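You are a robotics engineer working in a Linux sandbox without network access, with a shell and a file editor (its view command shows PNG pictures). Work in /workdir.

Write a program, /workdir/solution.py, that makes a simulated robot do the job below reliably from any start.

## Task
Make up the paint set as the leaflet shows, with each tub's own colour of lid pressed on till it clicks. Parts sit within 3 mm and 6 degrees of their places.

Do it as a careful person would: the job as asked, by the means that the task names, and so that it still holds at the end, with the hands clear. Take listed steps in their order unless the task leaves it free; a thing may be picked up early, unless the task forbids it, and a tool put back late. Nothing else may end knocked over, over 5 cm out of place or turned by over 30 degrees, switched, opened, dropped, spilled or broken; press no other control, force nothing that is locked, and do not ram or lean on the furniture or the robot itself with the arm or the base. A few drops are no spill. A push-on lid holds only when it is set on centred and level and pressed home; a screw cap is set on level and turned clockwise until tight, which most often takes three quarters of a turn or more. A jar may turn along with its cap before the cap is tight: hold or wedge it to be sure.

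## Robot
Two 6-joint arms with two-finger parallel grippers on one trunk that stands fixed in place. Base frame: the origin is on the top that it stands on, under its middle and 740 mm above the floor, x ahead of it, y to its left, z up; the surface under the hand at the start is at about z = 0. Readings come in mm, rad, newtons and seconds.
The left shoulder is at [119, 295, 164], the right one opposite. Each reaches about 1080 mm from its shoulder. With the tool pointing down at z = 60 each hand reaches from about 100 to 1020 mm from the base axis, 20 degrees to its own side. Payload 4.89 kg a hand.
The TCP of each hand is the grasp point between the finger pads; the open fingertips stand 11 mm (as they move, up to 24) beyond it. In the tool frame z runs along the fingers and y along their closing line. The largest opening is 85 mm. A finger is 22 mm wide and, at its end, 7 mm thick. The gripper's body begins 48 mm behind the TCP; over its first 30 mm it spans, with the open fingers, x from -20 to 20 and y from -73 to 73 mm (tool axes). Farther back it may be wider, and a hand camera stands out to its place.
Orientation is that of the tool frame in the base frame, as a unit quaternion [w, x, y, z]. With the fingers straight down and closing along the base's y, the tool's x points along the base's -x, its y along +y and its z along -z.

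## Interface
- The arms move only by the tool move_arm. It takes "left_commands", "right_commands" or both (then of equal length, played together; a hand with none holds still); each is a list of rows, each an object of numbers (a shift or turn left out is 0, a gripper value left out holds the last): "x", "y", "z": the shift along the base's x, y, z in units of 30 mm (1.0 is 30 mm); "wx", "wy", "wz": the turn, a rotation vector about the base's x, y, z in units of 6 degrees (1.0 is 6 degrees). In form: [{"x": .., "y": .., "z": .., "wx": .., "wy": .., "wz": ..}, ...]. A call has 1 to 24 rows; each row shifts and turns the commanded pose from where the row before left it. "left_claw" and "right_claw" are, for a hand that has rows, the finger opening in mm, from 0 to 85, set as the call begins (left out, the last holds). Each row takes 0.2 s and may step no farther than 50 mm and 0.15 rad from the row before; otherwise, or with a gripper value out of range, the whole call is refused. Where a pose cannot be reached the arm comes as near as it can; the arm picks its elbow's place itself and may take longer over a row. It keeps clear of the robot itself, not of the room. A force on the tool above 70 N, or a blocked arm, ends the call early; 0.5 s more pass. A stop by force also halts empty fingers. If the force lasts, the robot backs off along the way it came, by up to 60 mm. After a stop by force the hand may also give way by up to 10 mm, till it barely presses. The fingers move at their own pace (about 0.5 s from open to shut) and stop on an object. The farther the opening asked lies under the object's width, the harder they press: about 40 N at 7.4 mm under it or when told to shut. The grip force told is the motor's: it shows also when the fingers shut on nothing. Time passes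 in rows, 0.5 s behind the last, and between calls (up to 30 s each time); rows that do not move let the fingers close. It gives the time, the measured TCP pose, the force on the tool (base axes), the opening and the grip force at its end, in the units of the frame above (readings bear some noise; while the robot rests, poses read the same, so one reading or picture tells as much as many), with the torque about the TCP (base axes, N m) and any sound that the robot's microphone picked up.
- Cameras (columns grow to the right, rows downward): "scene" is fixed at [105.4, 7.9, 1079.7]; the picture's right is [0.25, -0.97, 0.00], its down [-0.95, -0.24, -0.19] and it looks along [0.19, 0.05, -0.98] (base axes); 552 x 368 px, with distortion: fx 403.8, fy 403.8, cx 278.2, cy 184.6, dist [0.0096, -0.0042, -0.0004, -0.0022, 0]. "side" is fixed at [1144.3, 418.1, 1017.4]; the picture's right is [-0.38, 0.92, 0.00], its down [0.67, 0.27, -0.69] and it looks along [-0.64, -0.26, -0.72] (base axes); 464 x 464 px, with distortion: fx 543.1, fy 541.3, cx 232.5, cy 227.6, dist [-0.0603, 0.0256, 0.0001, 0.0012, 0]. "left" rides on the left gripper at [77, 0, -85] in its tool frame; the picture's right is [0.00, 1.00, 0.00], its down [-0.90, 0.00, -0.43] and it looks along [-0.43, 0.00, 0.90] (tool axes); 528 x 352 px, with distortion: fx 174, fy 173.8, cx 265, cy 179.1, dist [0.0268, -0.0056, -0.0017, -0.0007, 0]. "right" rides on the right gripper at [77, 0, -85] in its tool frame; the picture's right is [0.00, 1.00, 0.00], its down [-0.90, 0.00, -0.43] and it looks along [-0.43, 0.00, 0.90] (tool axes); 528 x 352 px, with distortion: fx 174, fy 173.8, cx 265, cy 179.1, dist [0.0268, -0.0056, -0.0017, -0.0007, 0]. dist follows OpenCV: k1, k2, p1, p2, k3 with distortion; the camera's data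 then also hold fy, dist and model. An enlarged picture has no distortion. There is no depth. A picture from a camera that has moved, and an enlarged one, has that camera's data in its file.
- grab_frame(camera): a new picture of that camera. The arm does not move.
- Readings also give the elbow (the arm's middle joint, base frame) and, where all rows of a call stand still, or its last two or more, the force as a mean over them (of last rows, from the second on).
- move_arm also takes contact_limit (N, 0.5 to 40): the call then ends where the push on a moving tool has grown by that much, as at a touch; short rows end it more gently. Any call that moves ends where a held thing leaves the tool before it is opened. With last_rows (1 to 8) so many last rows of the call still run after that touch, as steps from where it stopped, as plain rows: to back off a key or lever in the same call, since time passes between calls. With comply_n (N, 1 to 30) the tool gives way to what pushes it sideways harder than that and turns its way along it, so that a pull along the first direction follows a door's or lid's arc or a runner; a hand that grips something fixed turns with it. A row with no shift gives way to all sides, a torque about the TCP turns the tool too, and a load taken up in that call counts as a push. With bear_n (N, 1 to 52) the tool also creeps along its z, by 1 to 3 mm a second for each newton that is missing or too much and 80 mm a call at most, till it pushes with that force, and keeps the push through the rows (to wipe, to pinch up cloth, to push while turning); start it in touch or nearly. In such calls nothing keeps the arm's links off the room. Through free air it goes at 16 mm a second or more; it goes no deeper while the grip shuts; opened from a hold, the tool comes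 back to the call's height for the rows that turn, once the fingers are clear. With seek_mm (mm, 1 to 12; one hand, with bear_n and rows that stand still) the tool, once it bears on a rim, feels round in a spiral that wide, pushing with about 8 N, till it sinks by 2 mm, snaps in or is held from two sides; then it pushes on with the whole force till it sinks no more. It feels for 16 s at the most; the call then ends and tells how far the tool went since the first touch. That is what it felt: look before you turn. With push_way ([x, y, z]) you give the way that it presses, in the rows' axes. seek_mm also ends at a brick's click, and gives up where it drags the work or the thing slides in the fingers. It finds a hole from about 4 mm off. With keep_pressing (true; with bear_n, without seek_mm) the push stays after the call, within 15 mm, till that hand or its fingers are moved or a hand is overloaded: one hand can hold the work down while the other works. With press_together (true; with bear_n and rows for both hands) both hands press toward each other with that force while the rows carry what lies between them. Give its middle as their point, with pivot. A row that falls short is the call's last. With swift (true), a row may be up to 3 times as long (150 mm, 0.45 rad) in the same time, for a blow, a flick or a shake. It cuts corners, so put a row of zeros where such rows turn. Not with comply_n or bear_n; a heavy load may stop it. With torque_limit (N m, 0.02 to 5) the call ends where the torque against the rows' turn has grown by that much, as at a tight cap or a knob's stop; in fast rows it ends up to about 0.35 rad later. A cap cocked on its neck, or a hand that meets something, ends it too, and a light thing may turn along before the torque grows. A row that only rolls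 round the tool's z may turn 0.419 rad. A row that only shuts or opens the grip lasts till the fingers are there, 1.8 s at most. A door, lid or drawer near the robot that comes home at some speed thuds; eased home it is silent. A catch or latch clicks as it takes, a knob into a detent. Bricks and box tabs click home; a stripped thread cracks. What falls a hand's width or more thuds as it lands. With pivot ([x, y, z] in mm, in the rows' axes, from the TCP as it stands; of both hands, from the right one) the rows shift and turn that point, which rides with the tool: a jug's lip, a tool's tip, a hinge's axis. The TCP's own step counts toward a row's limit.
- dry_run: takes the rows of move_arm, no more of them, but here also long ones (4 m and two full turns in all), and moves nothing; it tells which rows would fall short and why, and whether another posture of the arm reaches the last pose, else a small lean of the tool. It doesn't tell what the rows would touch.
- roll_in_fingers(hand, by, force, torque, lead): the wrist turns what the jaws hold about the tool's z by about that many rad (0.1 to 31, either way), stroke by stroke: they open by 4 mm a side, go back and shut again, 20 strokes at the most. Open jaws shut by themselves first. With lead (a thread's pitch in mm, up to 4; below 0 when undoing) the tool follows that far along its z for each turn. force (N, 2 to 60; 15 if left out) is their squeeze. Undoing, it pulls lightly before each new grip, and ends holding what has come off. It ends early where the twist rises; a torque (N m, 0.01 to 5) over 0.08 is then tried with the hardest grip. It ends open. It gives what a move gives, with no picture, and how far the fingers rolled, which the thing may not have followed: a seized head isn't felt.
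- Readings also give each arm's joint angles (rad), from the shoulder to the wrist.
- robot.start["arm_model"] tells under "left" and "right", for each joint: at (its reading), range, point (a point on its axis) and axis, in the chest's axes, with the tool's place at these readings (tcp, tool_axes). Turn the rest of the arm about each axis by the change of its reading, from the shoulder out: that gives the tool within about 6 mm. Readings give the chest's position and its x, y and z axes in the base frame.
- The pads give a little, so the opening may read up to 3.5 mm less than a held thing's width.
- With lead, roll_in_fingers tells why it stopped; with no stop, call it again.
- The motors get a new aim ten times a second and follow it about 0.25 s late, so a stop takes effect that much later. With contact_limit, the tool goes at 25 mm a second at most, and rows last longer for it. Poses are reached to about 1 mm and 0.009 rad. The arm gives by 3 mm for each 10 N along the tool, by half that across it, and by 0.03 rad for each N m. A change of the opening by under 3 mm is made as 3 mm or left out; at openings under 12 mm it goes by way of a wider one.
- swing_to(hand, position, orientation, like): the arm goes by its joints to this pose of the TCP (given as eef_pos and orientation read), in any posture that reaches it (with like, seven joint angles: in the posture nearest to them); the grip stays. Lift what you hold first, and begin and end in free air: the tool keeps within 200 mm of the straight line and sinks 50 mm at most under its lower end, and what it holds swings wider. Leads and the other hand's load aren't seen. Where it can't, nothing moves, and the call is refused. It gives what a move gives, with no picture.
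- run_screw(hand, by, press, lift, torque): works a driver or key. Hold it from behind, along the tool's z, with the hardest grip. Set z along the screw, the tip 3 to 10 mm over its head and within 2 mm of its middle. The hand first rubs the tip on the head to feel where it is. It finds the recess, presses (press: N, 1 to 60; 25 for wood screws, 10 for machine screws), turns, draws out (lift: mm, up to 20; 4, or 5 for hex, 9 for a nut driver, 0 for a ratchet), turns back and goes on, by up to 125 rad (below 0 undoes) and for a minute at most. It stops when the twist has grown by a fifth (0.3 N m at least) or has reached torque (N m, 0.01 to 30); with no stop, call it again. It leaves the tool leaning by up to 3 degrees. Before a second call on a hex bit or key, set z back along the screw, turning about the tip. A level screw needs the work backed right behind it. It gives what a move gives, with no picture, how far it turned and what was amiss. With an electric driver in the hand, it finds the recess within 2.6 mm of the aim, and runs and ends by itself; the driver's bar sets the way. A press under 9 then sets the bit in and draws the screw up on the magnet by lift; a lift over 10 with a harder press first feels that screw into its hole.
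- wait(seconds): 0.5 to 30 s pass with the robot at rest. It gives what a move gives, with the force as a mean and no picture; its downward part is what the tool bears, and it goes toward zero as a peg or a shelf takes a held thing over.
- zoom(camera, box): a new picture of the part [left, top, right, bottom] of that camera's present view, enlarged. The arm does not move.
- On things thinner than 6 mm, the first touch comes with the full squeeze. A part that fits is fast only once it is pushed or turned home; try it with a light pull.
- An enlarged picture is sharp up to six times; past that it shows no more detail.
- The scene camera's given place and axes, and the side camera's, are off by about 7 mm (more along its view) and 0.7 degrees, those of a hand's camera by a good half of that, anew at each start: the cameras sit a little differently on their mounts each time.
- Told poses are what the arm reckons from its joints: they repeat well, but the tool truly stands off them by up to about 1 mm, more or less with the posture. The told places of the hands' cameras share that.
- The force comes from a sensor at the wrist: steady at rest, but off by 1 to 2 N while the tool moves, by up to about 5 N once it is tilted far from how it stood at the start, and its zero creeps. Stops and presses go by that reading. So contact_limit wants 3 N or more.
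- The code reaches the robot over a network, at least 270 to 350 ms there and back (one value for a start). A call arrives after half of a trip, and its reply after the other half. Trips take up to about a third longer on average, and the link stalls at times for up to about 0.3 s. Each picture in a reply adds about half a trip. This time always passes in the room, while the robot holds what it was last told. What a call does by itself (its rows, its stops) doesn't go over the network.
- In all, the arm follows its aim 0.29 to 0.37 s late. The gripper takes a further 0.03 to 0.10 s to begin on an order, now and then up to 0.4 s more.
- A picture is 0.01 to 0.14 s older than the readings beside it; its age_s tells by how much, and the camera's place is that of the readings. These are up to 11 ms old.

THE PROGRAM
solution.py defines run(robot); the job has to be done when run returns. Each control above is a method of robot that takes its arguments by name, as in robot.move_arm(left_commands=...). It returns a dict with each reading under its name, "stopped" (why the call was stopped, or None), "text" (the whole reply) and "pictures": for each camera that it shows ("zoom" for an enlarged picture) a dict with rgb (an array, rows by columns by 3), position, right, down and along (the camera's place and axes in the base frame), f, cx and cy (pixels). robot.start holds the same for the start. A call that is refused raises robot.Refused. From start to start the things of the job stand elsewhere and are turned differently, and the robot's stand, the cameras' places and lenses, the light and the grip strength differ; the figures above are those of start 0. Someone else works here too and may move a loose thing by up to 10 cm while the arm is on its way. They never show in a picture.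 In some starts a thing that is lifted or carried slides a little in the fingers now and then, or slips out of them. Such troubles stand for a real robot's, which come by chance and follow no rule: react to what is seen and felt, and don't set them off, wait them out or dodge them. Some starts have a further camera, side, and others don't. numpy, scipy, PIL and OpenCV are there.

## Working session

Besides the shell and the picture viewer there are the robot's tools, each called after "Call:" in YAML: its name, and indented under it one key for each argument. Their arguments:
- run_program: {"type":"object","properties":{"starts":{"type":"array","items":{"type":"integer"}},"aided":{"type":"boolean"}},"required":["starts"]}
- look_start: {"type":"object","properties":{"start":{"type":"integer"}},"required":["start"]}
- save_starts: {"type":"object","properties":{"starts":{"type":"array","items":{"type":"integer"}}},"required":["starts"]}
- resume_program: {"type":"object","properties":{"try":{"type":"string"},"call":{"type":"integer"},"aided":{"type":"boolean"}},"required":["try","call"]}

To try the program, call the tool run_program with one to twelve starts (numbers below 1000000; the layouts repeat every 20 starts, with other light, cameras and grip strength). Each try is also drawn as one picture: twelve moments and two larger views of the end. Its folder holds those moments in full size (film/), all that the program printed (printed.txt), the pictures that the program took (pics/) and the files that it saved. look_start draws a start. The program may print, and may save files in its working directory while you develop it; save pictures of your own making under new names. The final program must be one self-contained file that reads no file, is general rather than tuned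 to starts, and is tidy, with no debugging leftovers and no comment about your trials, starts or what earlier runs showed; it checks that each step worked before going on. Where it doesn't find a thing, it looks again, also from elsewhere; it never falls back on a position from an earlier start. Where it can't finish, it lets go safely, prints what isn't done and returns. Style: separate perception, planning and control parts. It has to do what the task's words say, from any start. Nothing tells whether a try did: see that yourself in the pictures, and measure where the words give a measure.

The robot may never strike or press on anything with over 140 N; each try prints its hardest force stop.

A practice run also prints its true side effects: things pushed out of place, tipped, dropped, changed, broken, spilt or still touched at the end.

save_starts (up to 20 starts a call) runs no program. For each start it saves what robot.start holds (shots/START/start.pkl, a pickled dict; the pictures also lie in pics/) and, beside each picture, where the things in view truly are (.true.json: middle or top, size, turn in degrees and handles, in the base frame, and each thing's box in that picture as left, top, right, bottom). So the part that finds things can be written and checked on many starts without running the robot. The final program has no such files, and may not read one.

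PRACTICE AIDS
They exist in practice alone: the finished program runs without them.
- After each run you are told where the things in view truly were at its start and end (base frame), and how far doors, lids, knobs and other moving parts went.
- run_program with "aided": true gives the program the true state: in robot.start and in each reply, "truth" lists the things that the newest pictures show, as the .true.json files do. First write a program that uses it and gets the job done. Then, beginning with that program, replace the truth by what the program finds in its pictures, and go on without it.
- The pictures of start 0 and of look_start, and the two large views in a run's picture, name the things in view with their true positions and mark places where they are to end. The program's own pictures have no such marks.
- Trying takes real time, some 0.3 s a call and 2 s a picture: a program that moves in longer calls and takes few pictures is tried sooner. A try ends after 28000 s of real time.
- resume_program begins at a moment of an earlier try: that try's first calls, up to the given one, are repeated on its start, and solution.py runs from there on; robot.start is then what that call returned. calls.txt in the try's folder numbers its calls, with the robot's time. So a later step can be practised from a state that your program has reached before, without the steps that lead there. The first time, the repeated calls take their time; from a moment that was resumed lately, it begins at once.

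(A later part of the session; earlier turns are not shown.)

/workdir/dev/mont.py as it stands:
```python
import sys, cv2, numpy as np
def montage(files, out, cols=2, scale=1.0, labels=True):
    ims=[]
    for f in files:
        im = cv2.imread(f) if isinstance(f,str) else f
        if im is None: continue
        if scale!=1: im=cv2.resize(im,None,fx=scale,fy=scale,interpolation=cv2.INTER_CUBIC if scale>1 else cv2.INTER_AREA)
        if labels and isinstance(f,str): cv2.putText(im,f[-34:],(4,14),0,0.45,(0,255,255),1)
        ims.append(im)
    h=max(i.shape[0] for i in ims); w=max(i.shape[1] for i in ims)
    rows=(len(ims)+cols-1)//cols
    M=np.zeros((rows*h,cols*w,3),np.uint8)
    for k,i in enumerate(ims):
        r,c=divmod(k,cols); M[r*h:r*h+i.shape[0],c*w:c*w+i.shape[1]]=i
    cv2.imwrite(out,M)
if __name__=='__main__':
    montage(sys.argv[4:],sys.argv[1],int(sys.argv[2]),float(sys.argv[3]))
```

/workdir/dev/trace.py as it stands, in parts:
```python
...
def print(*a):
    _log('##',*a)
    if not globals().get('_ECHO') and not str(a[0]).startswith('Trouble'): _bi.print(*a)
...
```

Call:
run_program:
  starts: [130,131,132,133,134,135,136,137,138,139,140,141]
  aided: false

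```text
start 130: the program ran to its end; ended at 615 s after 329 calls; force stops 0; side effects: none; picture: runs/026_start130/film.png
truly, at the start (base frame, mm): paint holder middle [219.0, -95.0, 19.0], turned 178.0 degrees; red paint tub middle [297.0, 175.0, 15.0], turned 175.0 degrees; orange paint tub middle [487.0, 248.0, 15.0], turned 111.0 degrees; yellow paint tub middle [375.0, 286.0, 15.0], turned -63.0 degrees; green paint tub middle [334.0, 36.0, 15.0], turned -97.0 degrees; blue paint tub middle [395.0, 61.0, 15.0], turned -61.0 degrees; purple paint tub middle [201.0, 198.0, 15.0], turned -35.0 degrees; chubby brush middle [427.0, -128.0, 83.0], turned -82.0 degrees; red tub lid middle [260.0, -361.0, 6.0], turned -70.0 degrees; orange tub lid middle [453.0, -215.0, 6.0], turned -124.0 degrees; yellow tub lid middle [304.0, -273.0, 6.0], turned 119.0 degrees; green tub lid middle [368.0, -366.0, 6.0], turned 42.0 degrees; blue tub lid middle [496.0, -329.0, 6.0], turned -43.0 degrees; purple tub lid middle [555.0, -203.0, 6.0], turned -106.0 degrees; leaflet middle [622.0, 81.0, 133.0], turned -91.0 degrees; brush block middle [427.0, -128.0, 18.0], turned -82.0 degrees
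truly, at the end (base frame, mm): paint holder middle [220.0, -95.0, 19.0], turned 178.0 degrees; red paint tub middle [301.0, -129.0, 23.0], turned 146.0 degrees; orange paint tub middle [243.0, -127.0, 23.0], turned 51.0 degrees; yellow paint tub middle [184.0, -123.0, 23.0], turned -139.0 degrees; green paint tub middle [303.0, -69.0, 23.0], turned -97.0 degrees; blue paint tub middle [245.0, -67.0, 23.0], turned -60.0 degrees; purple paint tub middle [187.0, -65.0, 23.0], turned -65.0 degrees; chubby brush middle [128.0, -121.0, 83.0], turned -52.0 degrees; red tub lid middle [301.0, -129.0, 37.0], turned -53.0 degrees; orange tub lid middle [243.0, -127.0, 37.0], turned -138.0 degrees; yellow tub lid middle [184.0, -123.0, 37.0], turned 120.0 degrees; green tub lid middle [303.0, -69.0, 37.0], turned 100.0 degrees; blue tub lid middle [245.0, -67.0, 37.0], turned 3.0 degrees; purple tub lid middle [187.0, -65.0, 37.0], turned -151.0 degrees
The paint set is made up.

start 131: the program ran to its end; ended at 645 s after 345 calls; force stops 0; side effects: none; picture: runs/026_start131/film.png
truly, at the start (base frame, mm): paint holder middle [272.0, 60.0, 19.0], turned -85.0 degrees; red paint tub middle [261.0, 281.0, 15.0], turned 132.0 degrees; orange paint tub middle [411.0, 148.0, 15.0], turned 172.0 degrees; yellow paint tub middle [161.0, 195.0, 15.0], turned 124.0 degrees; green paint tub middle [383.0, 231.0, 15.0], turned -29.0 degrees; blue paint tub middle [218.0, -132.0, 15.0], turned -133.0 degrees; purple paint tub middle [100.0, 89.0, 15.0], turned 73.0 degrees; chubby brush middle [401.0, -50.0, 83.0], turned -88.0 degrees; red tub lid middle [296.0, -307.0, 6.0], turned -39.0 degrees; orange tub lid middle [442.0, -129.0, 6.0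], turned -8.0 degrees; yellow tub lid middle [397.0, 37.0, 6.0], turned 81.0 degrees; green tub lid middle [341.0, -155.0, 6.0], turned 19.0 degrees; blue tub lid middle [57.0, -76.0, 6.0], turned 167.0 degrees; purple tub lid middle [64.0, -196.0, 6.0], turned -148.0 degrees; sealed thickener tub middle [620.0, 590.0, 40.0], turned -78.0 degrees; leaflet middle [563.0, 143.0, 133.0], turned -87.0 degrees
truly, at the end (base frame, mm): paint holder middle [272.0, 60.0, 19.0], turned -85.0 degrees; red paint tub middle [296.0, 144.0, 23.0], turned 117.0 degrees; orange paint tub middle [301.0, 87.0, 23.0], turned 172.0 degrees; yellow paint tub middle [305.0, 29.0, 23.0], turned 110.0 degrees; green paint tub middle [236.0, 139.0, 23.0], turned -56.0 degrees; blue paint tub middle [240.0, 81.0, 23.0], turned -87.0 degrees; purple paint tub middle [245.0, 24.0, 23.0], turned 58.0 degrees; chubby brush middle [309.0, -27.0, 83.0], turned -88.0 degrees; red tub lid middle [296.0, 144.0, 37.0], turned 4.0 degrees; orange tub lid middle [301.0, 87.0, 37.0], turned 22.0 degrees; yellow tub lid middle [305.0, 29.0, 37.0], turned 68.0 degrees; green tub lid middle [236.0, 139.0, 37.0], turned 35.0 degrees; blue tub lid middle [240.0, 81.0, 37.0], turned -148.0 degrees; purple tub lid middle [245.0, 24.0, 37.0], turned -118.0 degrees
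Trouble: the fingers did not close on the green tub.
The paint set is made up.

start 132: the program ran to its end; ended at 590 s after 319 calls; force stops 0; side effects: none; picture: runs/026_start132/film.png
truly, at the start (base frame, mm): paint holder middle [263.0, 174.0, 19.0], turned 166.0 degrees; red paint tub middle [504.0, 242.0, 15.0], turned 96.0 degrees; orange paint tub middle [303.0, -83.0, 15.0], turned 21.0 degrees; yellow paint tub middle [454.0, 78.0, 15.0], turned -105.0 degrees; green paint tub middle [535.0, 31.0, 15.0], turned 62.0 degrees; blue paint tub middle [469.0, 150.0, 15.0], turned 101.0 degrees; purple paint tub middle [234.0, 389.0, 15.0], turned 161.0 degrees; chubby brush middle [448.0, -106.0, 83.0], turned -60.0 degrees; red tub lid middle [162.0, -116.0, 6.0], turned -180.0 degrees; orange tub lid middle [372.0, -215.0, 6.0], turned 37.0 degrees; yellow tub lid middle [470.0, 20.0, 6.0], turned 160.0 degrees; green tub lid middle [380.0, 14.0, 6.0], turned 93.0 degrees; blue tub lid middle [549.0, -258.0, 6.0], turned -102.0 degrees; purple tub lid middle [293.0, -170.0, 6.0], turned -62.0 degrees; brush block middle [448.0, -106.0, 18.0], turned -60.0 degrees; leaflet middle [683.0, 170.0, 133.0], turned -91.0 degrees
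truly, at the end (base frame, mm): paint holder middle [263.0, 174.0, 19.0], turned 166.0 degrees; red paint tub middle [336.0, 125.0, 23.0], turned 67.0 degrees; orange paint tub middle [279.0, 139.0, 23.0], turned 36.0 degrees; yellow paint tub middle [223.0, 153.0, 23.0], turned -157.0 degrees; green paint tub middle [349.0, 183.0, 23.0], turned 78.0 degrees; blue paint tub middle [293.0, 197.0, 23.0], turned 114.0 degrees; purple paint tub middle [238.0, 211.0, 23.0], turned 161.0 degrees; chubby brush middle [169.0, 166.0, 83.0], turned -15.0 degrees; red tub lid middle [336.0, 125.0, 37.0], turned -180.0 degrees; orange tub lid middle [279.0, 139.0, 37.0], turned 82.0 degrees; yellow tub lid middle [223.0, 153.0, 37.0], turned -171.0 degrees; green tub lid middle [349.0, 183.0, 37.0], turned 111.0 degrees; blue tub lid middle [293.0, 197.0, 37.0], turned -43.0 degrees; purple tub lid middle [238.0, 211.0, 37.0], turned -19.0 degrees
The paint set is made up.

start 133: the program ran to its end; ended at 676 s after 349 calls; force stops 1, the hardest at 70 N; side effects: none; picture: runs/026_start133/film.png
truly, at the start (base frame, mm): paint holder middle [209.0, -5.0, 19.0], turned -82.0 degrees; red paint tub middle [361.0, 10.0, 15.0], turned 1.0 degrees; orange paint tub middle [68.0, 293.0, 15.0], turned 68.0 degrees; yellow paint tub middle [42.0, 194.0, 15.0], turned 15.0 degrees; green paint tub middle [269.0, 176.0, 15.0], turned -25.0 degrees; blue paint tub middle [40.0, 94.0, 15.0], turned 33.0 degrees; purple paint tub middle [201.0, 166.0, 15.0], turned -15.0 degrees; chubby brush middle [339.0, -64.0, 83.0], turned -93.0 degrees; red tub lid middle [51.0, -76.0, 6.0], turned 103.0 degrees; orange tub lid middle [262.0, -195.0, 6.0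], turned 149.0 degrees; yellow tub lid middle [187.0, -223.0, 6.0], turned 159.0 degrees; green tub lid middle [325.0, -197.0, 6.0], turned 25.0 degrees; blue tub lid middle [196.0, -352.0, 6.0], turned -87.0 degrees; purple tub lid middle [436.0, -156.0, 6.0], turned -123.0 degrees; leaflet middle [510.0, 116.0, 133.0], turned -88.0 degrees; brush block middle [339.0, -64.0, 18.0], turned -93.0 degrees
truly, at the end (base frame, mm): paint holder middle [209.0, -5.0, 19.0], turned -82.0 degrees; red paint tub middle [228.0, 80.0, 23.0], turned 16.0 degrees; orange paint tub middle [236.0, 23.0, 23.0], turned 54.0 degrees; yellow paint tub middle [244.0, -36.0, 23.0], turned -14.0 degrees; green paint tub middle [169.0, 72.0, 23.0], turned -25.0 degrees; blue paint tub middle [176.0, 14.0, 23.0], turned 18.0 degrees; purple paint tub middle [185.0, -43.0, 23.0], turned -30.0 degrees; chubby brush middle [251.0, -91.0, 83.0], turned -109.0 degrees; red tub lid middle [228.0, 80.0, 37.0], turned 72.0 degrees; orange tub lid middle [236.0, 23.0, 37.0], turned 164.0 degrees; yellow tub lid middle [244.0, -36.0, 37.0], turned 159.0 degrees; green tub lid middle [169.0, 72.0, 37.0], turned 25.0 degrees; blue tub lid middle [176.0, 14.0, 37.0], turned -99.0 degrees; purple tub lid middle [185.0, -43.0, 37.0], turned -109.0 degrees
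The paint set is made up.

start 134: the program ran to its end; ended at 617 s after 323 calls; force stops 0; side effects: none; picture: runs/026_start134/film.png
truly, at the start (base frame, mm): paint holder middle [293.0, -15.0, 19.0], turned -90.0 degrees; red paint tub middle [367.0, 313.0, 15.0], turned 27.0 degrees; orange paint tub middle [433.0, 148.0, 15.0], turned 48.0 degrees; yellow paint tub middle [148.0, 133.0, 15.0], turned 127.0 degrees; green paint tub middle [295.0, 280.0, 15.0], turned -95.0 degrees; blue paint tub middle [320.0, 205.0, 15.0], turned 41.0 degrees; purple paint tub middle [115.0, 255.0, 15.0], turned -95.0 degrees; chubby brush middle [445.0, -93.0, 83.0], turned -85.0 degrees; red tub lid middle [339.0, -349.0, 6.0], turned 51.0 degrees; orange tub lid middle [441.0, -240.0, 6.0], turned -69.0 degrees; yellow tub lid middle [188.0, -99.0, 6.0], turned -176.0 degrees; green tub lid middle [321.0, -201.0, 6.0], turned 62.0 degrees; blue tub lid middle [460.0, 9.0, 6.0], turned -148.0 degrees; purple tub lid middle [194.0, -191.0, 6.0], turned -167.0 degrees; sealed thickener tub middle [670.0, 540.0, 40.0], turned -78.0 degrees; leaflet middle [632.0, 35.0, 133.0], turned -87.0 degrees
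truly, at the end (base frame, mm): paint holder middle [293.0, -15.0, 19.0], turned -89.0 degrees; red paint tub middle [323.0, 67.0, 23.0], turned 12.0 degrees; orange paint tub middle [324.0, 9.0, 23.0], turned 48.0 degrees; yellow paint tub middle [324.0, -49.0, 23.0], turned 98.0 degrees; green paint tub middle [263.0, 66.0, 23.0], turned -109.0 degrees; blue paint tub middle [263.0, 8.0, 23.0], turned 45.0 degrees; purple paint tub middle [264.0, -50.0, 23.0], turned -124.0 degrees; chubby brush middle [324.0, -105.0, 83.0], turned -101.0 degrees; red tub lid middle [323.0, 67.0, 37.0], turned 81.0 degrees; orange tub lid middle [324.0, 9.0, 37.0], turned -39.0 degrees; yellow tub lid middle [324.0, -49.0, 37.0], turned 169.0 degrees; green tub lid middle [263.0, 66.0, 37.0], turned 77.0 degrees; blue tub lid middle [263.0, 8.0, 37.0], turned -163.0 degrees; purple tub lid middle [264.0, -50.0, 37.0], turned -152.0 degrees
The paint set is made up.

start 135: the program ran to its end; ended at 575 s after 311 calls; force stops 0; side effects: none; picture: runs/026_start135/film.png
truly, at the start (base frame, mm): paint holder middle [226.0, -64.0, 19.0], turned -7.0 degrees; red paint tub middle [524.0, 69.0, 15.0], turned 101.0 degrees; orange paint tub middle [212.0, 89.0, 15.0], turned 178.0 degrees; yellow paint tub middle [486.0, -4.0, 15.0], turned 69.0 degrees; green paint tub middle [389.0, 75.0, 15.0], turned -165.0 degrees; blue paint tub middle [240.0, 166.0, 15.0], turned -43.0 degrees; purple paint tub middle [375.0, 296.0, 15.0], turned 168.0 degrees; chubby brush middle [519.0, -164.0, 83.0], turned -81.0 degrees; red tub lid middle [415.0, -49.0, 6.0], turned 66.0 degrees; orange tub lid middle [385.0, -182.0, 6.0], turned -165.0 degrees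; yellow tub lid middle [360.0, -349.0, 6.0], turned -54.0 degrees; green tub lid middle [430.0, -406.0, 6.0], turned -20.0 degrees; blue tub lid middle [413.0, -246.0, 6.0], turned -55.0 degrees; purple tub lid middle [512.0, -76.0, 6.0], turned -51.0 degrees; leaflet middle [686.0, 25.0, 133.0], turned -88.0 degrees; brush block middle [519.0, -164.0, 18.0], turned -81.0 degrees
truly, at the end (base frame, mm): paint holder middle [226.0, -65.0, 19.0], turned -7.0 degrees; red paint tub middle [149.0, -24.0, 23.0], turned 56.0 degrees; orange paint tub middle [207.0, -32.0, 23.0], turned 163.0 degrees; yellow paint tub middle [264.0, -39.0, 23.0], turned 39.0 degrees; green paint tub middle [141.0, -84.0, 23.0], turned 150.0 degrees; blue paint tub middle [199.0, -91.0, 23.0], turned -73.0 degrees; purple paint tub middle [256.0, -99.0, 23.0], turned 108.0 degrees; chubby brush middle [319.0, -47.0, 83.0], turned -51.0 degrees; red tub lid middle [149.0, -24.0, 37.0], turned 51.0 degrees; orange tub lid middle [207.0, -32.0, 37.0], turned -165.0 degrees; yellow tub lid middle [264.0, -39.0, 37.0], turned -39.0 degrees; green tub lid middle [141.0, -84.0, 37.0], turned 55.0 degrees; blue tub lid middle [199.0, -91.0, 37.0], turned -70.0 degrees; purple tub lid middle [256.0, -99.0, 37.0], turned -67.0 degrees
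The paint set is made up.

start 136: the program ran to its end; ended at 589 s after 314 calls; force stops 0; side effects: none; picture: runs/026_start136/film.png
truly, at the start (base frame, mm): paint holder middle [360.0, 0.0, 19.0], turned -90.0 degrees; red paint tub middle [245.0, 25.0, 15.0], turned -147.0 degrees; orange paint tub middle [487.0, 255.0, 15.0], turned -152.0 degrees; yellow paint tub middle [221.0, 315.0, 15.0], turned 109.0 degrees; green paint tub middle [346.0, 206.0, 15.0], turned -110.0 degrees; blue paint tub middle [427.0, 169.0, 15.0], turned 28.0 degrees; purple paint tub middle [336.0, 310.0, 15.0], turned -89.0 degrees; chubby brush middle [400.0, -187.0, 83.0], turned -107.0 degrees; red tub lid middle [343.0, -330.0, 6.0], turned 150.0 degrees; orange tub lid middle [519.0, -172.0, 6.0], turned 163.0 degrees; yellow tub lid middle [598.0, -207.0, 6.0], turned 22.0 degrees; green tub lid middle [496.0, 69.0, 6.0], turned 36.0 degrees; blue tub lid middle [105.0, -178.0, 6.0], turned -137.0 degrees; purple tub lid middle [203.0, -48.0, 6.0], turned -135.0 degrees; sealed thickener tub middle [720.0, 540.0, 40.0], turned -78.0 degrees; leaflet middle [642.0, 133.0, 133.0], turned -91.0 degrees
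truly, at the end (base frame, mm): paint holder middle [360.0, 0.0, 19.0], turned -90.0 degrees; red paint tub middle [390.0, 83.0, 23.0], turned -147.0 degrees; orange paint tub middle [390.0, 24.0, 23.0], turned -168.0 degrees; yellow paint tub middle [390.0, -34.0, 23.0], turned 87.0 degrees; green paint tub middle [330.0, 82.0, 23.0], turned -125.0 degrees; blue paint tub middle [330.0, 24.0, 23.0], turned 28.0 degrees; purple paint tub middle [330.0, -35.0, 23.0], turned -104.0 degrees; chubby brush middle [390.0, -90.0, 83.0], turned -107.0 degrees; red tub lid middle [390.0, 83.0, 37.0], turned 180.0 degrees; orange tub lid middle [390.0, 24.0, 37.0], turned -167.0 degrees; yellow tub lid middle [390.0, -34.0, 37.0], turned 52.0 degrees; green tub lid middle [330.0, 82.0, 37.0], turned 21.0 degrees; blue tub lid middle [330.0, 24.0, 37.0], turned -77.0 degrees; purple tub lid middle [330.0, -35.0, 37.0], turned -150.0 degrees
The paint set is made up.

start 137: the program ran to its end; ended at 597 s after 317 calls; force stops 0; side effects: none; picture: runs/026_start137/film.png
truly, at the start (base frame, mm): paint holder middle [277.0, -13.0, 19.0], turned 66.0 degrees; red paint tub middle [460.0, -21.0, 15.0], turned 52.0 degrees; orange paint tub middle [190.0, 208.0, 15.0], turned 92.0 degrees; yellow paint tub middle [440.0, 232.0, 15.0], turned 33.0 degrees; green paint tub middle [351.0, 192.0, 15.0], turned -60.0 degrees; blue paint tub middle [244.0, 193.0, 15.0], turned -121.0 degrees; purple paint tub middle [466.0, 75.0, 15.0], turned 4.0 degrees; chubby brush middle [437.0, -180.0, 83.0], turned -90.0 degrees; red tub lid middle [405.0, -331.0, 6.0], turned 112.0 degrees; orange tub lid middle [270.0, -236.0, 6.0], turned 85.0 degrees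; yellow tub lid middle [468.0, -269.0, 6.0], turned -146.0 degrees; green tub lid middle [365.0, -234.0, 6.0], turned -78.0 degrees; blue tub lid middle [103.0, -126.0, 6.0], turned 62.0 degrees; purple tub lid middle [313.0, -347.0, 6.0], turned 82.0 degrees; leaflet middle [610.0, 49.0, 133.0], turned -94.0 degrees; sealed thickener tub middle [670.0, 440.0, 40.0], turned -78.0 degrees
truly, at the end (base frame, mm): paint holder middle [277.0, -13.0, 19.0], turned 66.0 degrees; red paint tub middle [217.0, -76.0, 23.0], turned 66.0 degrees; orange paint tub middle [240.0, -23.0, 23.0], turned 31.0 degrees; yellow paint tub middle [264.0, 31.0, 23.0], turned -12.0 degrees; green paint tub middle [272.0, -100.0, 23.0], turned -75.0 degrees; blue paint tub middle [295.0, -47.0, 23.0], turned -136.0 degrees; purple paint tub middle [319.0, 6.0, 23.0], turned 4.0 degrees; chubby brush middle [285.0, 82.0, 83.0], turned -75.0 degrees; red tub lid middle [217.0, -76.0, 37.0], turned 112.0 degrees; orange tub lid middle [240.0, -23.0, 37.0], turned 84.0 degrees; yellow tub lid middle [264.0, 31.0, 37.0], turned -101.0 degrees; green tub lid middle [272.0, -100.0, 37.0], turned -65.0 degrees; blue tub lid middle [295.0, -47.0, 37.0], turned 93.0 degrees; purple tub lid middle [319.0, 6.0, 37.0], turned 82.0 degrees
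The paint set is made up.

start 138: the program ran to its end; ended at 592 s after 317 calls; force stops 0; side effects: none; picture: runs/026_start138/film.png
truly, at the start (base frame, mm): paint holder middle [260.0, 100.0, 19.0], turned -90.0 degrees; red paint tub middle [324.0, 320.0, 15.0], turned 68.0 degrees; orange paint tub middle [284.0, 441.0, 15.0], turned 72.0 degrees; yellow paint tub middle [414.0, 202.0, 15.0], turned 72.0 degrees; green paint tub middle [204.0, 404.0, 15.0], turned -19.0 degrees; blue paint tub middle [444.0, 335.0, 15.0], turned 31.0 degrees; purple paint tub middle [157.0, 40.0, 15.0], turned -87.0 degrees; chubby brush middle [406.0, 22.0, 83.0], turned -72.0 degrees; red tub lid middle [175.0, -265.0, 6.0], turned -27.0 degrees; orange tub lid middle [200.0, -93.0, 6.0], turned -29.0 degrees; yellow tub lid middle [201.0, 267.0, 6.0], turned -48.0 degrees; green tub lid middle [381.0, 110.0, 6.0], turned 35.0 degrees; blue tub lid middle [59.0, -75.0, 6.0], turned 173.0 degrees; purple tub lid middle [362.0, -92.0, 6.0], turned 92.0 degrees; leaflet middle [589.0, 123.0, 133.0], turned -88.0 degrees; brush block middle [406.0, 22.0, 18.0], turned -72.0 degrees
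truly, at the end (base frame, mm): paint holder middle [260.0, 100.0, 19.0], turned -90.0 degrees; red paint tub middle [290.0, 182.0, 23.0], turned 68.0 degrees; orange paint tub middle [290.0, 124.0, 23.0], turned 57.0 degrees; yellow paint tub middle [291.0, 66.0, 23.0], turned 57.0 degrees; green paint tub middle [230.0, 182.0, 23.0], turned -33.0 degrees; blue paint tub middle [230.0, 124.0, 23.0], turned 32.0 degrees; purple paint tub middle [230.0, 66.0, 23.0], turned -87.0 degrees; chubby brush middle [290.0, 10.0, 83.0], turned -87.0 degrees; red tub lid middle [290.0, 182.0, 37.0], turned 3.0 degrees; orange tub lid middle [290.0, 124.0, 37.0], turned -14.0 degrees; yellow tub lid middle [291.0, 66.0, 37.0], turned -63.0 degrees; green tub lid middle [230.0, 182.0, 37.0], turned 35.0 degrees; blue tub lid middle [230.0, 124.0, 37.0], turned -157.0 degrees; purple tub lid middle [230.0, 66.0, 37.0], turned 108.0 degrees
The paint set is made up.

start 139: the program ran to its end; ended at 654 s after 345 calls; force stops 0; side effects: none; picture: runs/026_start139/film.png
truly, at the start (base frame, mm): paint holder middle [220.0, -8.0, 19.0], turned 168.0 degrees; red paint tub middle [476.0, 107.0, 15.0], turned -13.0 degrees; orange paint tub middle [417.0, 42.0, 15.0], turned 14.0 degrees; yellow paint tub middle [403.0, 255.0, 15.0], turned -10.0 degrees; green paint tub middle [506.0, 10.0, 15.0], turned 133.0 degrees; blue paint tub middle [472.0, 272.0, 15.0], turned -114.0 degrees; purple paint tub middle [172.0, 158.0, 15.0], turned 132.0 degrees; chubby brush middle [519.0, -97.0, 83.0], turned -116.0 degrees; red tub lid middle [417.0, -404.0, 6.0], turned -45.0 degrees; orange tub lid middle [297.0, -419.0, 6.0], turned -44.0 degrees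; yellow tub lid middle [182.0, -280.0, 6.0], turned 50.0 degrees; green tub lid middle [378.0, -319.0, 6.0], turned -74.0 degrees; blue tub lid middle [624.0, -204.0, 6.0], turned -18.0 degrees; purple tub lid middle [441.0, -227.0, 6.0], turned 88.0 degrees; leaflet middle [686.0, 73.0, 133.0], turned -91.0 degrees; brush block middle [519.0, -97.0, 18.0], turned -116.0 degrees
truly, at the end (base frame, mm): paint holder middle [220.0, -8.0, 19.0], turned 168.0 degrees; red paint tub middle [294.0, -54.0, 23.0], turned -43.0 degrees; orange paint tub middle [237.0, -43.0, 23.0], turned -16.0 degrees; yellow paint tub middle [181.0, -30.0, 23.0], turned -86.0 degrees; green paint tub middle [306.0, 4.0, 23.0], turned 147.0 degrees; blue paint tub middle [249.0, 16.0, 23.0], turned -114.0 degrees; purple paint tub middle [193.0, 29.0, 23.0], turned 131.0 degrees; chubby brush middle [125.0, -19.0, 83.0], turned -72.0 degrees; red tub lid middle [294.0, -54.0, 37.0], turned 15.0 degrees; orange tub lid middle [237.0, -43.0, 37.0], turned -31.0 degrees; yellow tub lid middle [181.0, -30.0, 37.0], turned 65.0 degrees; green tub lid middle [306.0, 4.0, 37.0], turned -29.0 degrees; blue tub lid middle [249.0, 16.0, 37.0], turned -18.0 degrees; purple tub lid middle [193.0, 29.0, 37.0], turned 147.0 degrees
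Trouble: the orange lid slipped out of the fingers.
The paint set is made up.

start 140: the program ran to its end; ended at 675 s after 346 calls; force stops 0; side effects: none; picture: runs/026_start140/film.png
truly, at the start (base frame, mm): paint holder middle [357.0, 199.0, 19.0], turned 1.0 degrees; red paint tub middle [303.0, 316.0, 15.0], turned 59.0 degrees; orange paint tub middle [378.0, -35.0, 15.0], turned 112.0 degrees; yellow paint tub middle [442.0, 307.0, 15.0], turned -9.0 degrees; green paint tub middle [222.0, 56.0, 15.0], turned -45.0 degrees; blue paint tub middle [509.0, 329.0, 15.0], turned -153.0 degrees; purple paint tub middle [189.0, 285.0, 15.0], turned -6.0 degrees; chubby brush middle [491.0, -42.0, 83.0], turned -88.0 degrees; red tub lid middle [527.0, -210.0, 6.0], turned 110.0 degrees; orange tub lid middle [437.0, -266.0, 6.0], turned -3.0 degrees; yellow tub lid middle [299.0, -255.0, 6.0], turned -93.0 degrees; green tub lid middle [465.0, -119.0, 6.0], turned -68.0 degrees; blue tub lid middle [266.0, -15.0, 6.0], turned -130.0 degrees; purple tub lid middle [372.0, -126.0, 6.0], turned -69.0 degrees; brush block middle [491.0, -42.0, 18.0], turned -88.0 degrees; leaflet middle [658.0, 141.0, 133.0], turned -87.0 degrees
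truly, at the end (base frame, mm): paint holder middle [356.0, 200.0, 19.0], turned 1.0 degrees; red paint tub middle [274.0, 229.0, 23.0], turned 60.0 degrees; orange paint tub middle [332.0, 230.0, 23.0], turned 142.0 degrees; yellow paint tub middle [390.0, 231.0, 23.0], turned -7.0 degrees; green paint tub middle [275.0, 169.0, 23.0], turned -30.0 degrees; blue paint tub middle [333.0, 170.0, 23.0], turned 177.0 degrees; purple paint tub middle [391.0, 170.0, 23.0], turned -19.0 degrees; chubby brush middle [446.0, 231.0, 83.0], turned -58.0 degrees; red tub lid middle [274.0, 229.0, 37.0], turned 141.0 degrees; orange tub lid middle [332.0, 230.0, 37.0], turned 42.0 degrees; yellow tub lid middle [390.0, 231.0, 37.0], turned -48.0 degrees; green tub lid middle [275.0, 169.0, 37.0], turned -73.0 degrees; blue tub lid middle [333.0, 170.0, 37.0], turned -99.0 degrees; purple tub lid middle [391.0, 170.0, 37.0], turned -39.0 degrees
Trouble: the green lid slipped out of the fingers.
The paint set is made up.

start 141: the program ran to its end; ended at 536 s after 305 calls; force stops 0; side effects: none; picture: runs/026_start141/film.png
truly, at the start (base frame, mm): paint holder middle [188.0, 152.0, 19.0], turned 150.0 degrees; red paint tub middle [444.0, 269.0, 15.0], turned 7.0 degrees; orange paint tub middle [181.0, 385.0, 15.0], turned 114.0 degrees; yellow paint tub middle [395.0, 345.0, 15.0], turned 78.0 degrees; green paint tub middle [205.0, 309.0, 15.0], turned -95.0 degrees; blue paint tub middle [383.0, 130.0, 15.0], turned -116.0 degrees; purple paint tub middle [465.0, 162.0, 15.0], turned 65.0 degrees; chubby brush middle [400.0, 4.0, 83.0], turned -110.0 degrees; red tub lid middle [119.0, -40.0, 6.0], turned 165.0 degrees; orange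 tub lid middle [506.0, -110.0, 6.0], turned -179.0 degrees; yellow tub lid middle [291.0, -60.0, 6.0], turned -67.0 degrees; green tub lid middle [535.0, -2.0, 6.0], turned 143.0 degrees; blue tub lid middle [441.0, -198.0, 6.0], turned -83.0 degrees; purple tub lid middle [253.0, -173.0, 6.0], turned 42.0 degrees; leaflet middle [634.0, 255.0, 133.0], turned -93.0 degrees; brush block middle [400.0, 4.0, 18.0], turned -110.0 degrees
truly, at the end (base frame, mm): paint holder middle [188.0, 152.0, 19.0], turned 150.0 degrees; red paint tub middle [244.0, 86.0, 23.0], turned 6.0 degrees; orange paint tub middle [193.0, 114.0, 23.0], turned 100.0 degrees; yellow paint tub middle [143.0, 143.0, 23.0], turned 93.0 degrees; green paint tub middle [274.0, 137.0, 23.0], turned -110.0 degrees; blue paint tub middle [224.0, 167.0, 23.0], turned -101.0 degrees; purple paint tub middle [173.0, 195.0, 23.0], turned 95.0 degrees; chubby brush middle [94.0, 170.0, 83.0], turned -80.0 degrees; red tub lid middle [244.0, 86.0, 37.0], turned 165.0 degrees; orange tub lid middle [193.0, 114.0, 37.0], turned -134.0 degrees; yellow tub lid middle [143.0, 143.0, 37.0], turned -38.0 degrees; green tub lid middle [274.0, 137.0, 37.0], turned 173.0 degrees; blue tub lid middle [224.0, 167.0, 37.0], turned -23.0 degrees; purple tub lid middle [173.0, 195.0, 37.0], turned 87.0 degrees
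The paint set is made up.
```

```bash
cd /workdir && D=runs/026_start133; grep -v "move_arm$\|dry_run$\|zoom$\|grab_frame$" $D/calls.txt | head; python - <<'EOF'
import re
L=[l.split() for l in open('/workdir/runs/026_start133/calls.txt')]
s=''; prev=0
for l in L:
    t=float(l[1]); k={'move_arm':'m','dry_run':'d','zoom':'Z','grab_frame':'G'}[l[3]]
    s+= (f'\n[{l[0]}] ' if k=='G' else '')+ (k if k!='m' else f'm{t-prev:.1f}')+' '
    prev=t
print(s)
EOF
```

```text
m1.7 m1.6 d m6.6 m5.1 d m6.6 m4.5 
[9] G Z Z Z Z d m5.8 m5.8 m2.6 
[18] G d m5.7 m5.7 m3.3 d m5.9 m5.7 m2.8 Z d m3.8 Z d m3.7 Z d m3.6 Z d m3.5 
[39] G d m1.9 Z d m1.2 m3.7 m2.0 m1.7 d m3.8 Z m1.6 m3.7 m2.0 m1.5 Z d d d d d d m5.8 m1.1 
[64] G d m1.9 Z 
[68] G d m2.2 
[71] G d m2.0 Z d m1.2 m3.7 m1.9 m1.8 d m3.3 Z m1.7 m3.7 m2.0 m1.7 Z d m2.5 
[90] G d m1.9 Z d m1.1 m3.8 m1.9 m1.7 d m2.3 Z m1.6 m3.8 m1.9 m1.5 Z d m2.4 
[109] G d m1.9 Z d m1.2 m3.7 m2.0 m1.7 d m2.9 Z m1.6 m3.7 m2.0 m1.5 Z d m3.0 
[128] G d m1.9 Z d m1.1 m3.8 m2.5 m1.8 d m2.4 Z m1.6 m3.8 m1.9 m1.6 Z d m2.8 
[147] G d m1.9 Z d m1.2 m3.7 m1.9 m1.8 d m2.5 Z m1.7 m3.8 m1.9 m1.5 Z d m5.9 m5.9 m3.5 d m5.7 m5.8 m3.3 Z d m3.6 Z d m3.5 Z d m3.7 Z d m3.2 
[184] G d m1.9 Z d m1.2 m3.7 m1.9 m1.8 d m2.9 Z m1.7 m2.6 m2.3 m2.0 m1.5 Z d m2.6 
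[204] G d m1.9 Z d m1.1 m3.8 m1.9 m1.7 d m2.8 Z m1.6 m2.6 m2.0 m1.5 Z d m5.8 
[223] G d m5.8 m6.6 m4.8 d m5.8 m5.7 m3.1 
[232] G d m2.0 Z d m1.1 m4.0 m1.1 m1.7 d m3.3 Z m1.6 m2.5 m2.3 m2.0 m1.5 Z d m3.2 
[252] G d m2.3 Z d m1.1 m4.0 m1.9 m1.7 d m3.5 Z d m2.0 Z m1.6 m2.5 m1.9 m1.6 Z d m5.8 m6.6 m2.9 d d d m5.8 m5.8 m3.2 
[282] G d m1.9 Z d m1.2 m3.7 m1.9 m1.8 d m3.9 Z m1.7 m2.3 m2.7 m1.9 m1.6 Z d m2.9 
[302] G d m1.9 Z d m1.2 m3.7 m2.2 m1.7 d m4.5 Z m1.7 m2.6 m2.2 m1.9 m1.6 Z d m2.7 
[322] G d m1.5 Z d m1.1 m3.8 m1.9 m1.8 d m2.2 Z m1.7 m3.7 m2.0 m1.5 Z d m2.1 Z d m5.7 m1.2 Z d m5.8 m5.7 m3.2 
```

View /workdir/runs/026_start133/film.png

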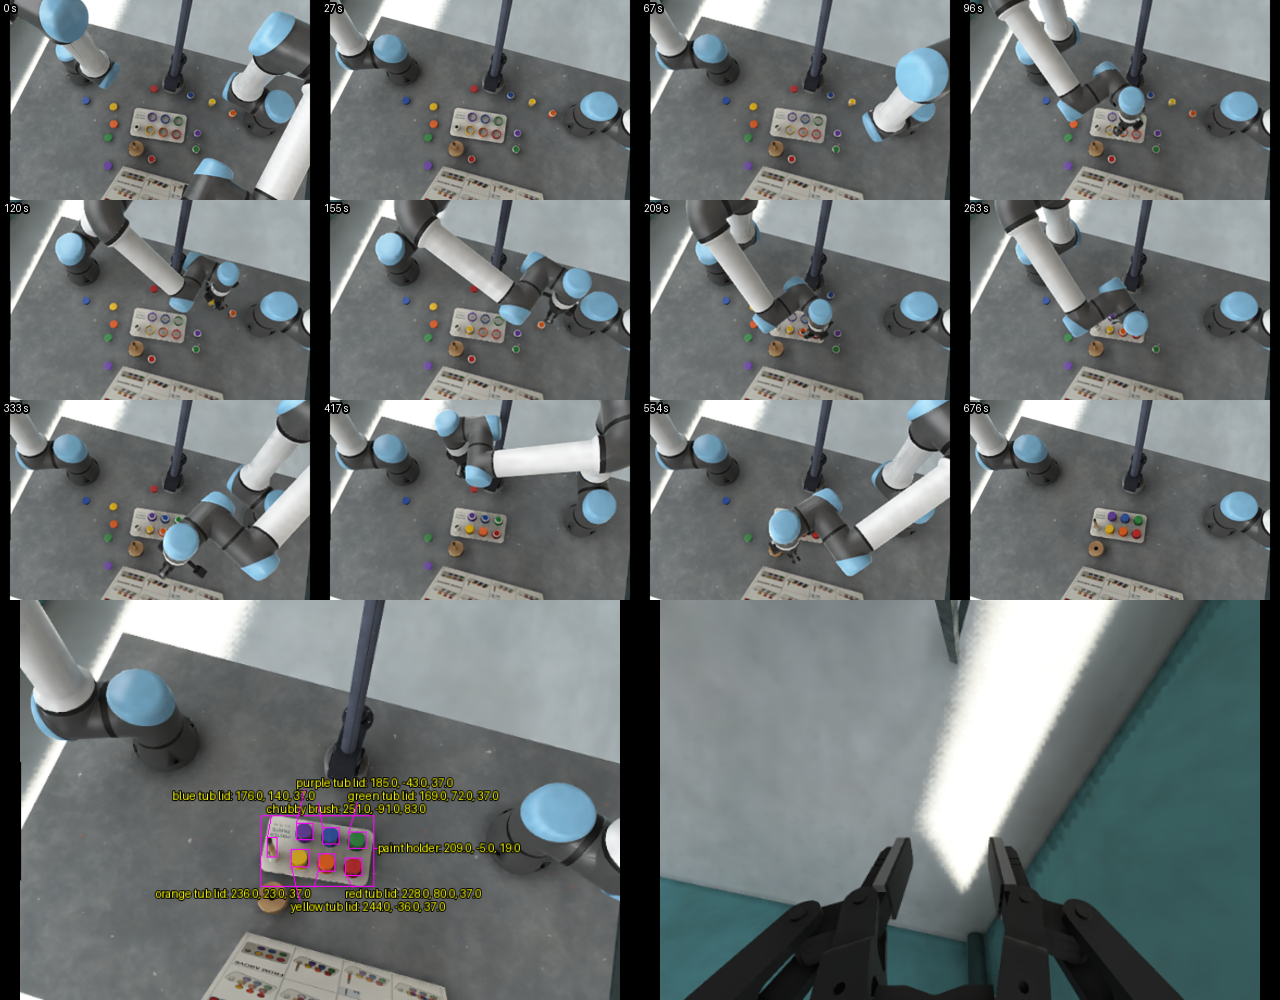

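```bash
cd /workdir && cat > solution.py <<'EOF'
def run(robot):
    s = robot.start
    print('\n'.join(l for l in s['text'].splitlines() if l.startswith(('right', 'stopped', 'heard', 't:'))))
    robot.grab_frame(camera='right')
    robot.zoom(camera='right', box=[132, 130, 396, 306])
    robot.grab_frame(camera='scene')
EOF
```

```text
(no output)
```

Call:
resume_program:
  try: "026_start133"
  call: 239
  aided: true

```text
start 133: the program ran to its end; ended at 466 s after 3 calls; force stops 1, the hardest at 70 N; side effects: none; picture: runs/027_start133/film.png
truly, at the start (base frame, mm): paint holder middle [209.0, -5.0, 19.0], turned -82.0 degrees; red paint tub middle [361.0, 10.0, 15.0], turned 1.0 degrees; orange paint tub middle [68.0, 293.0, 15.0], turned 68.0 degrees; yellow paint tub middle [42.0, 194.0, 15.0], turned 15.0 degrees; green paint tub middle [269.0, 176.0, 15.0], turned -25.0 degrees; blue paint tub middle [40.0, 94.0, 15.0], turned 33.0 degrees; purple paint tub middle [201.0, 166.0, 15.0], turned -15.0 degrees; chubby brush middle [339.0, -64.0, 83.0], turned -93.0 degrees; red tub lid middle [51.0, -76.0, 6.0], turned 103.0 degrees; orange tub lid middle [262.0, -195.0, 6.0], turned 149.0 degrees; yellow tub lid middle [187.0, -223.0, 6.0], turned 159.0 degrees; green tub lid middle [325.0, -197.0, 6.0], turned 25.0 degrees; blue tub lid middle [196.0, -352.0, 6.0], turned -87.0 degrees; purple tub lid middle [436.0, -156.0, 6.0], turned -123.0 degrees; leaflet middle [510.0, 116.0, 133.0], turned -88.0 degrees; brush block middle [339.0, -64.0, 18.0], turned -93.0 degrees
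truly, at the end (base frame, mm): paint holder middle [209.0, -5.0, 19.0], turned -82.0 degrees; red paint tub middle [228.0, 80.0, 23.0], turned 16.0 degrees; orange paint tub middle [236.0, 23.0, 23.0], turned 54.0 degrees; yellow paint tub middle [244.0, -36.0, 23.0], turned -14.0 degrees; green paint tub middle [168.0, 72.0, 23.0], turned -25.0 degrees; blue paint tub middle [177.0, 15.0, 23.0], turned 18.0 degrees; purple paint tub middle [184.0, -43.0, 23.0], turned -30.0 degrees; chubby brush middle [339.0, -64.0, 83.0], turned -93.0 degrees; red tub lid middle [51.0, -76.0, 6.0], turned 103.0 degrees; orange tub lid middle [236.0, 23.0, 37.0], turned 164.0 degrees; yellow tub lid middle [244.0, -36.0, 37.0], turned 159.0 degrees; green tub lid middle [325.0, -197.0, 6.0], turned 25.0 degrees; blue tub lid middle [196.0, -352.0, 6.0], turned -87.0 degrees; purple tub lid middle [436.0, -156.0, 6.0], turned -123.0 degrees; brush block middle [339.0, -64.0, 18.0], turned -93.0 degrees
t: 464.0
right_eef_pos: [51.4, -81.6, 25.1]
right_orientation: [-0.072, 0.705, -0.701, -0.075]
right_ft_force: [-0.4, 1.2, -0.3]
right_mean force: [0.03, -1.21, 4.06]
right_ft_torque: [-0.13, -0.04, 0.0]
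right_finger_gap: 35.3
right_gripper_force: 0.0
right_joint angles: [1.114, -0.07, 0.0, 2.714, 2.827, 1.475, -0.454]
right_elbow: [41.0, -442.9, 588.0]
right joints allow a turn about the tool's z of: [3.491, -2.618]
stopped in row 1 (right hand): the force on the tool passed its limit at 70 N (the readings are from after the stop); the commanded pose is now the measured one
```

```bash
cd /workdir && cp tmp/solution_v18.py solution.py; P=$(ls -d runs/027_*)/pics; python dev/mont.py tmp/m.png 3 1 $(ls $P/*.png | tail -3); for r in runs/024_start113 runs/025_start113; do grep -A3 "measure: red lid" $r/trace.txt | cut -c1-200; done
```

```text
  [228] t461.1 measure: red lid [50.9, -76.5, 0.0] lean0 yaw0 sup1.00/70 TRUE [51.0, -76.0, 6.0] tilt0 z[0.0, 12.0]
    [231] t467.8 lim 5 [50.7, -80.8, 24.3] F [-1.1, 0.8, -0.2] gap 50.4 
  [233] t471.5 take: red lid right seat open50 hold [ 1.3  0.  25.1] pitch -11.9 gap 34.0
  [236] t476.1 measure_hold: [ 1.1  0.4 24.7] pitch -11.9 sup1.00/26 TRUE [230.0, 81.0, 62.0] tilt0 z[56.0, 68.0]
  [282] t561.9 measure: red lid [51.0, -76.2, 0.0] lean0 yaw0 sup1.00/70 TRUE [51.0, -76.0, 6.0] tilt0 z[0.0, 12.0]
    [285] t568.6 lim 5 [50.6, -80.9, 25.0] F [-1.5, 0.0, -0.1] gap 50.4 
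  [287] t572.4 take: red lid right seat open50 hold [ 0.6 -0.  25.6] pitch -11.8 gap 34.0
   FAKE move holder [-54.   7.   0.]
```

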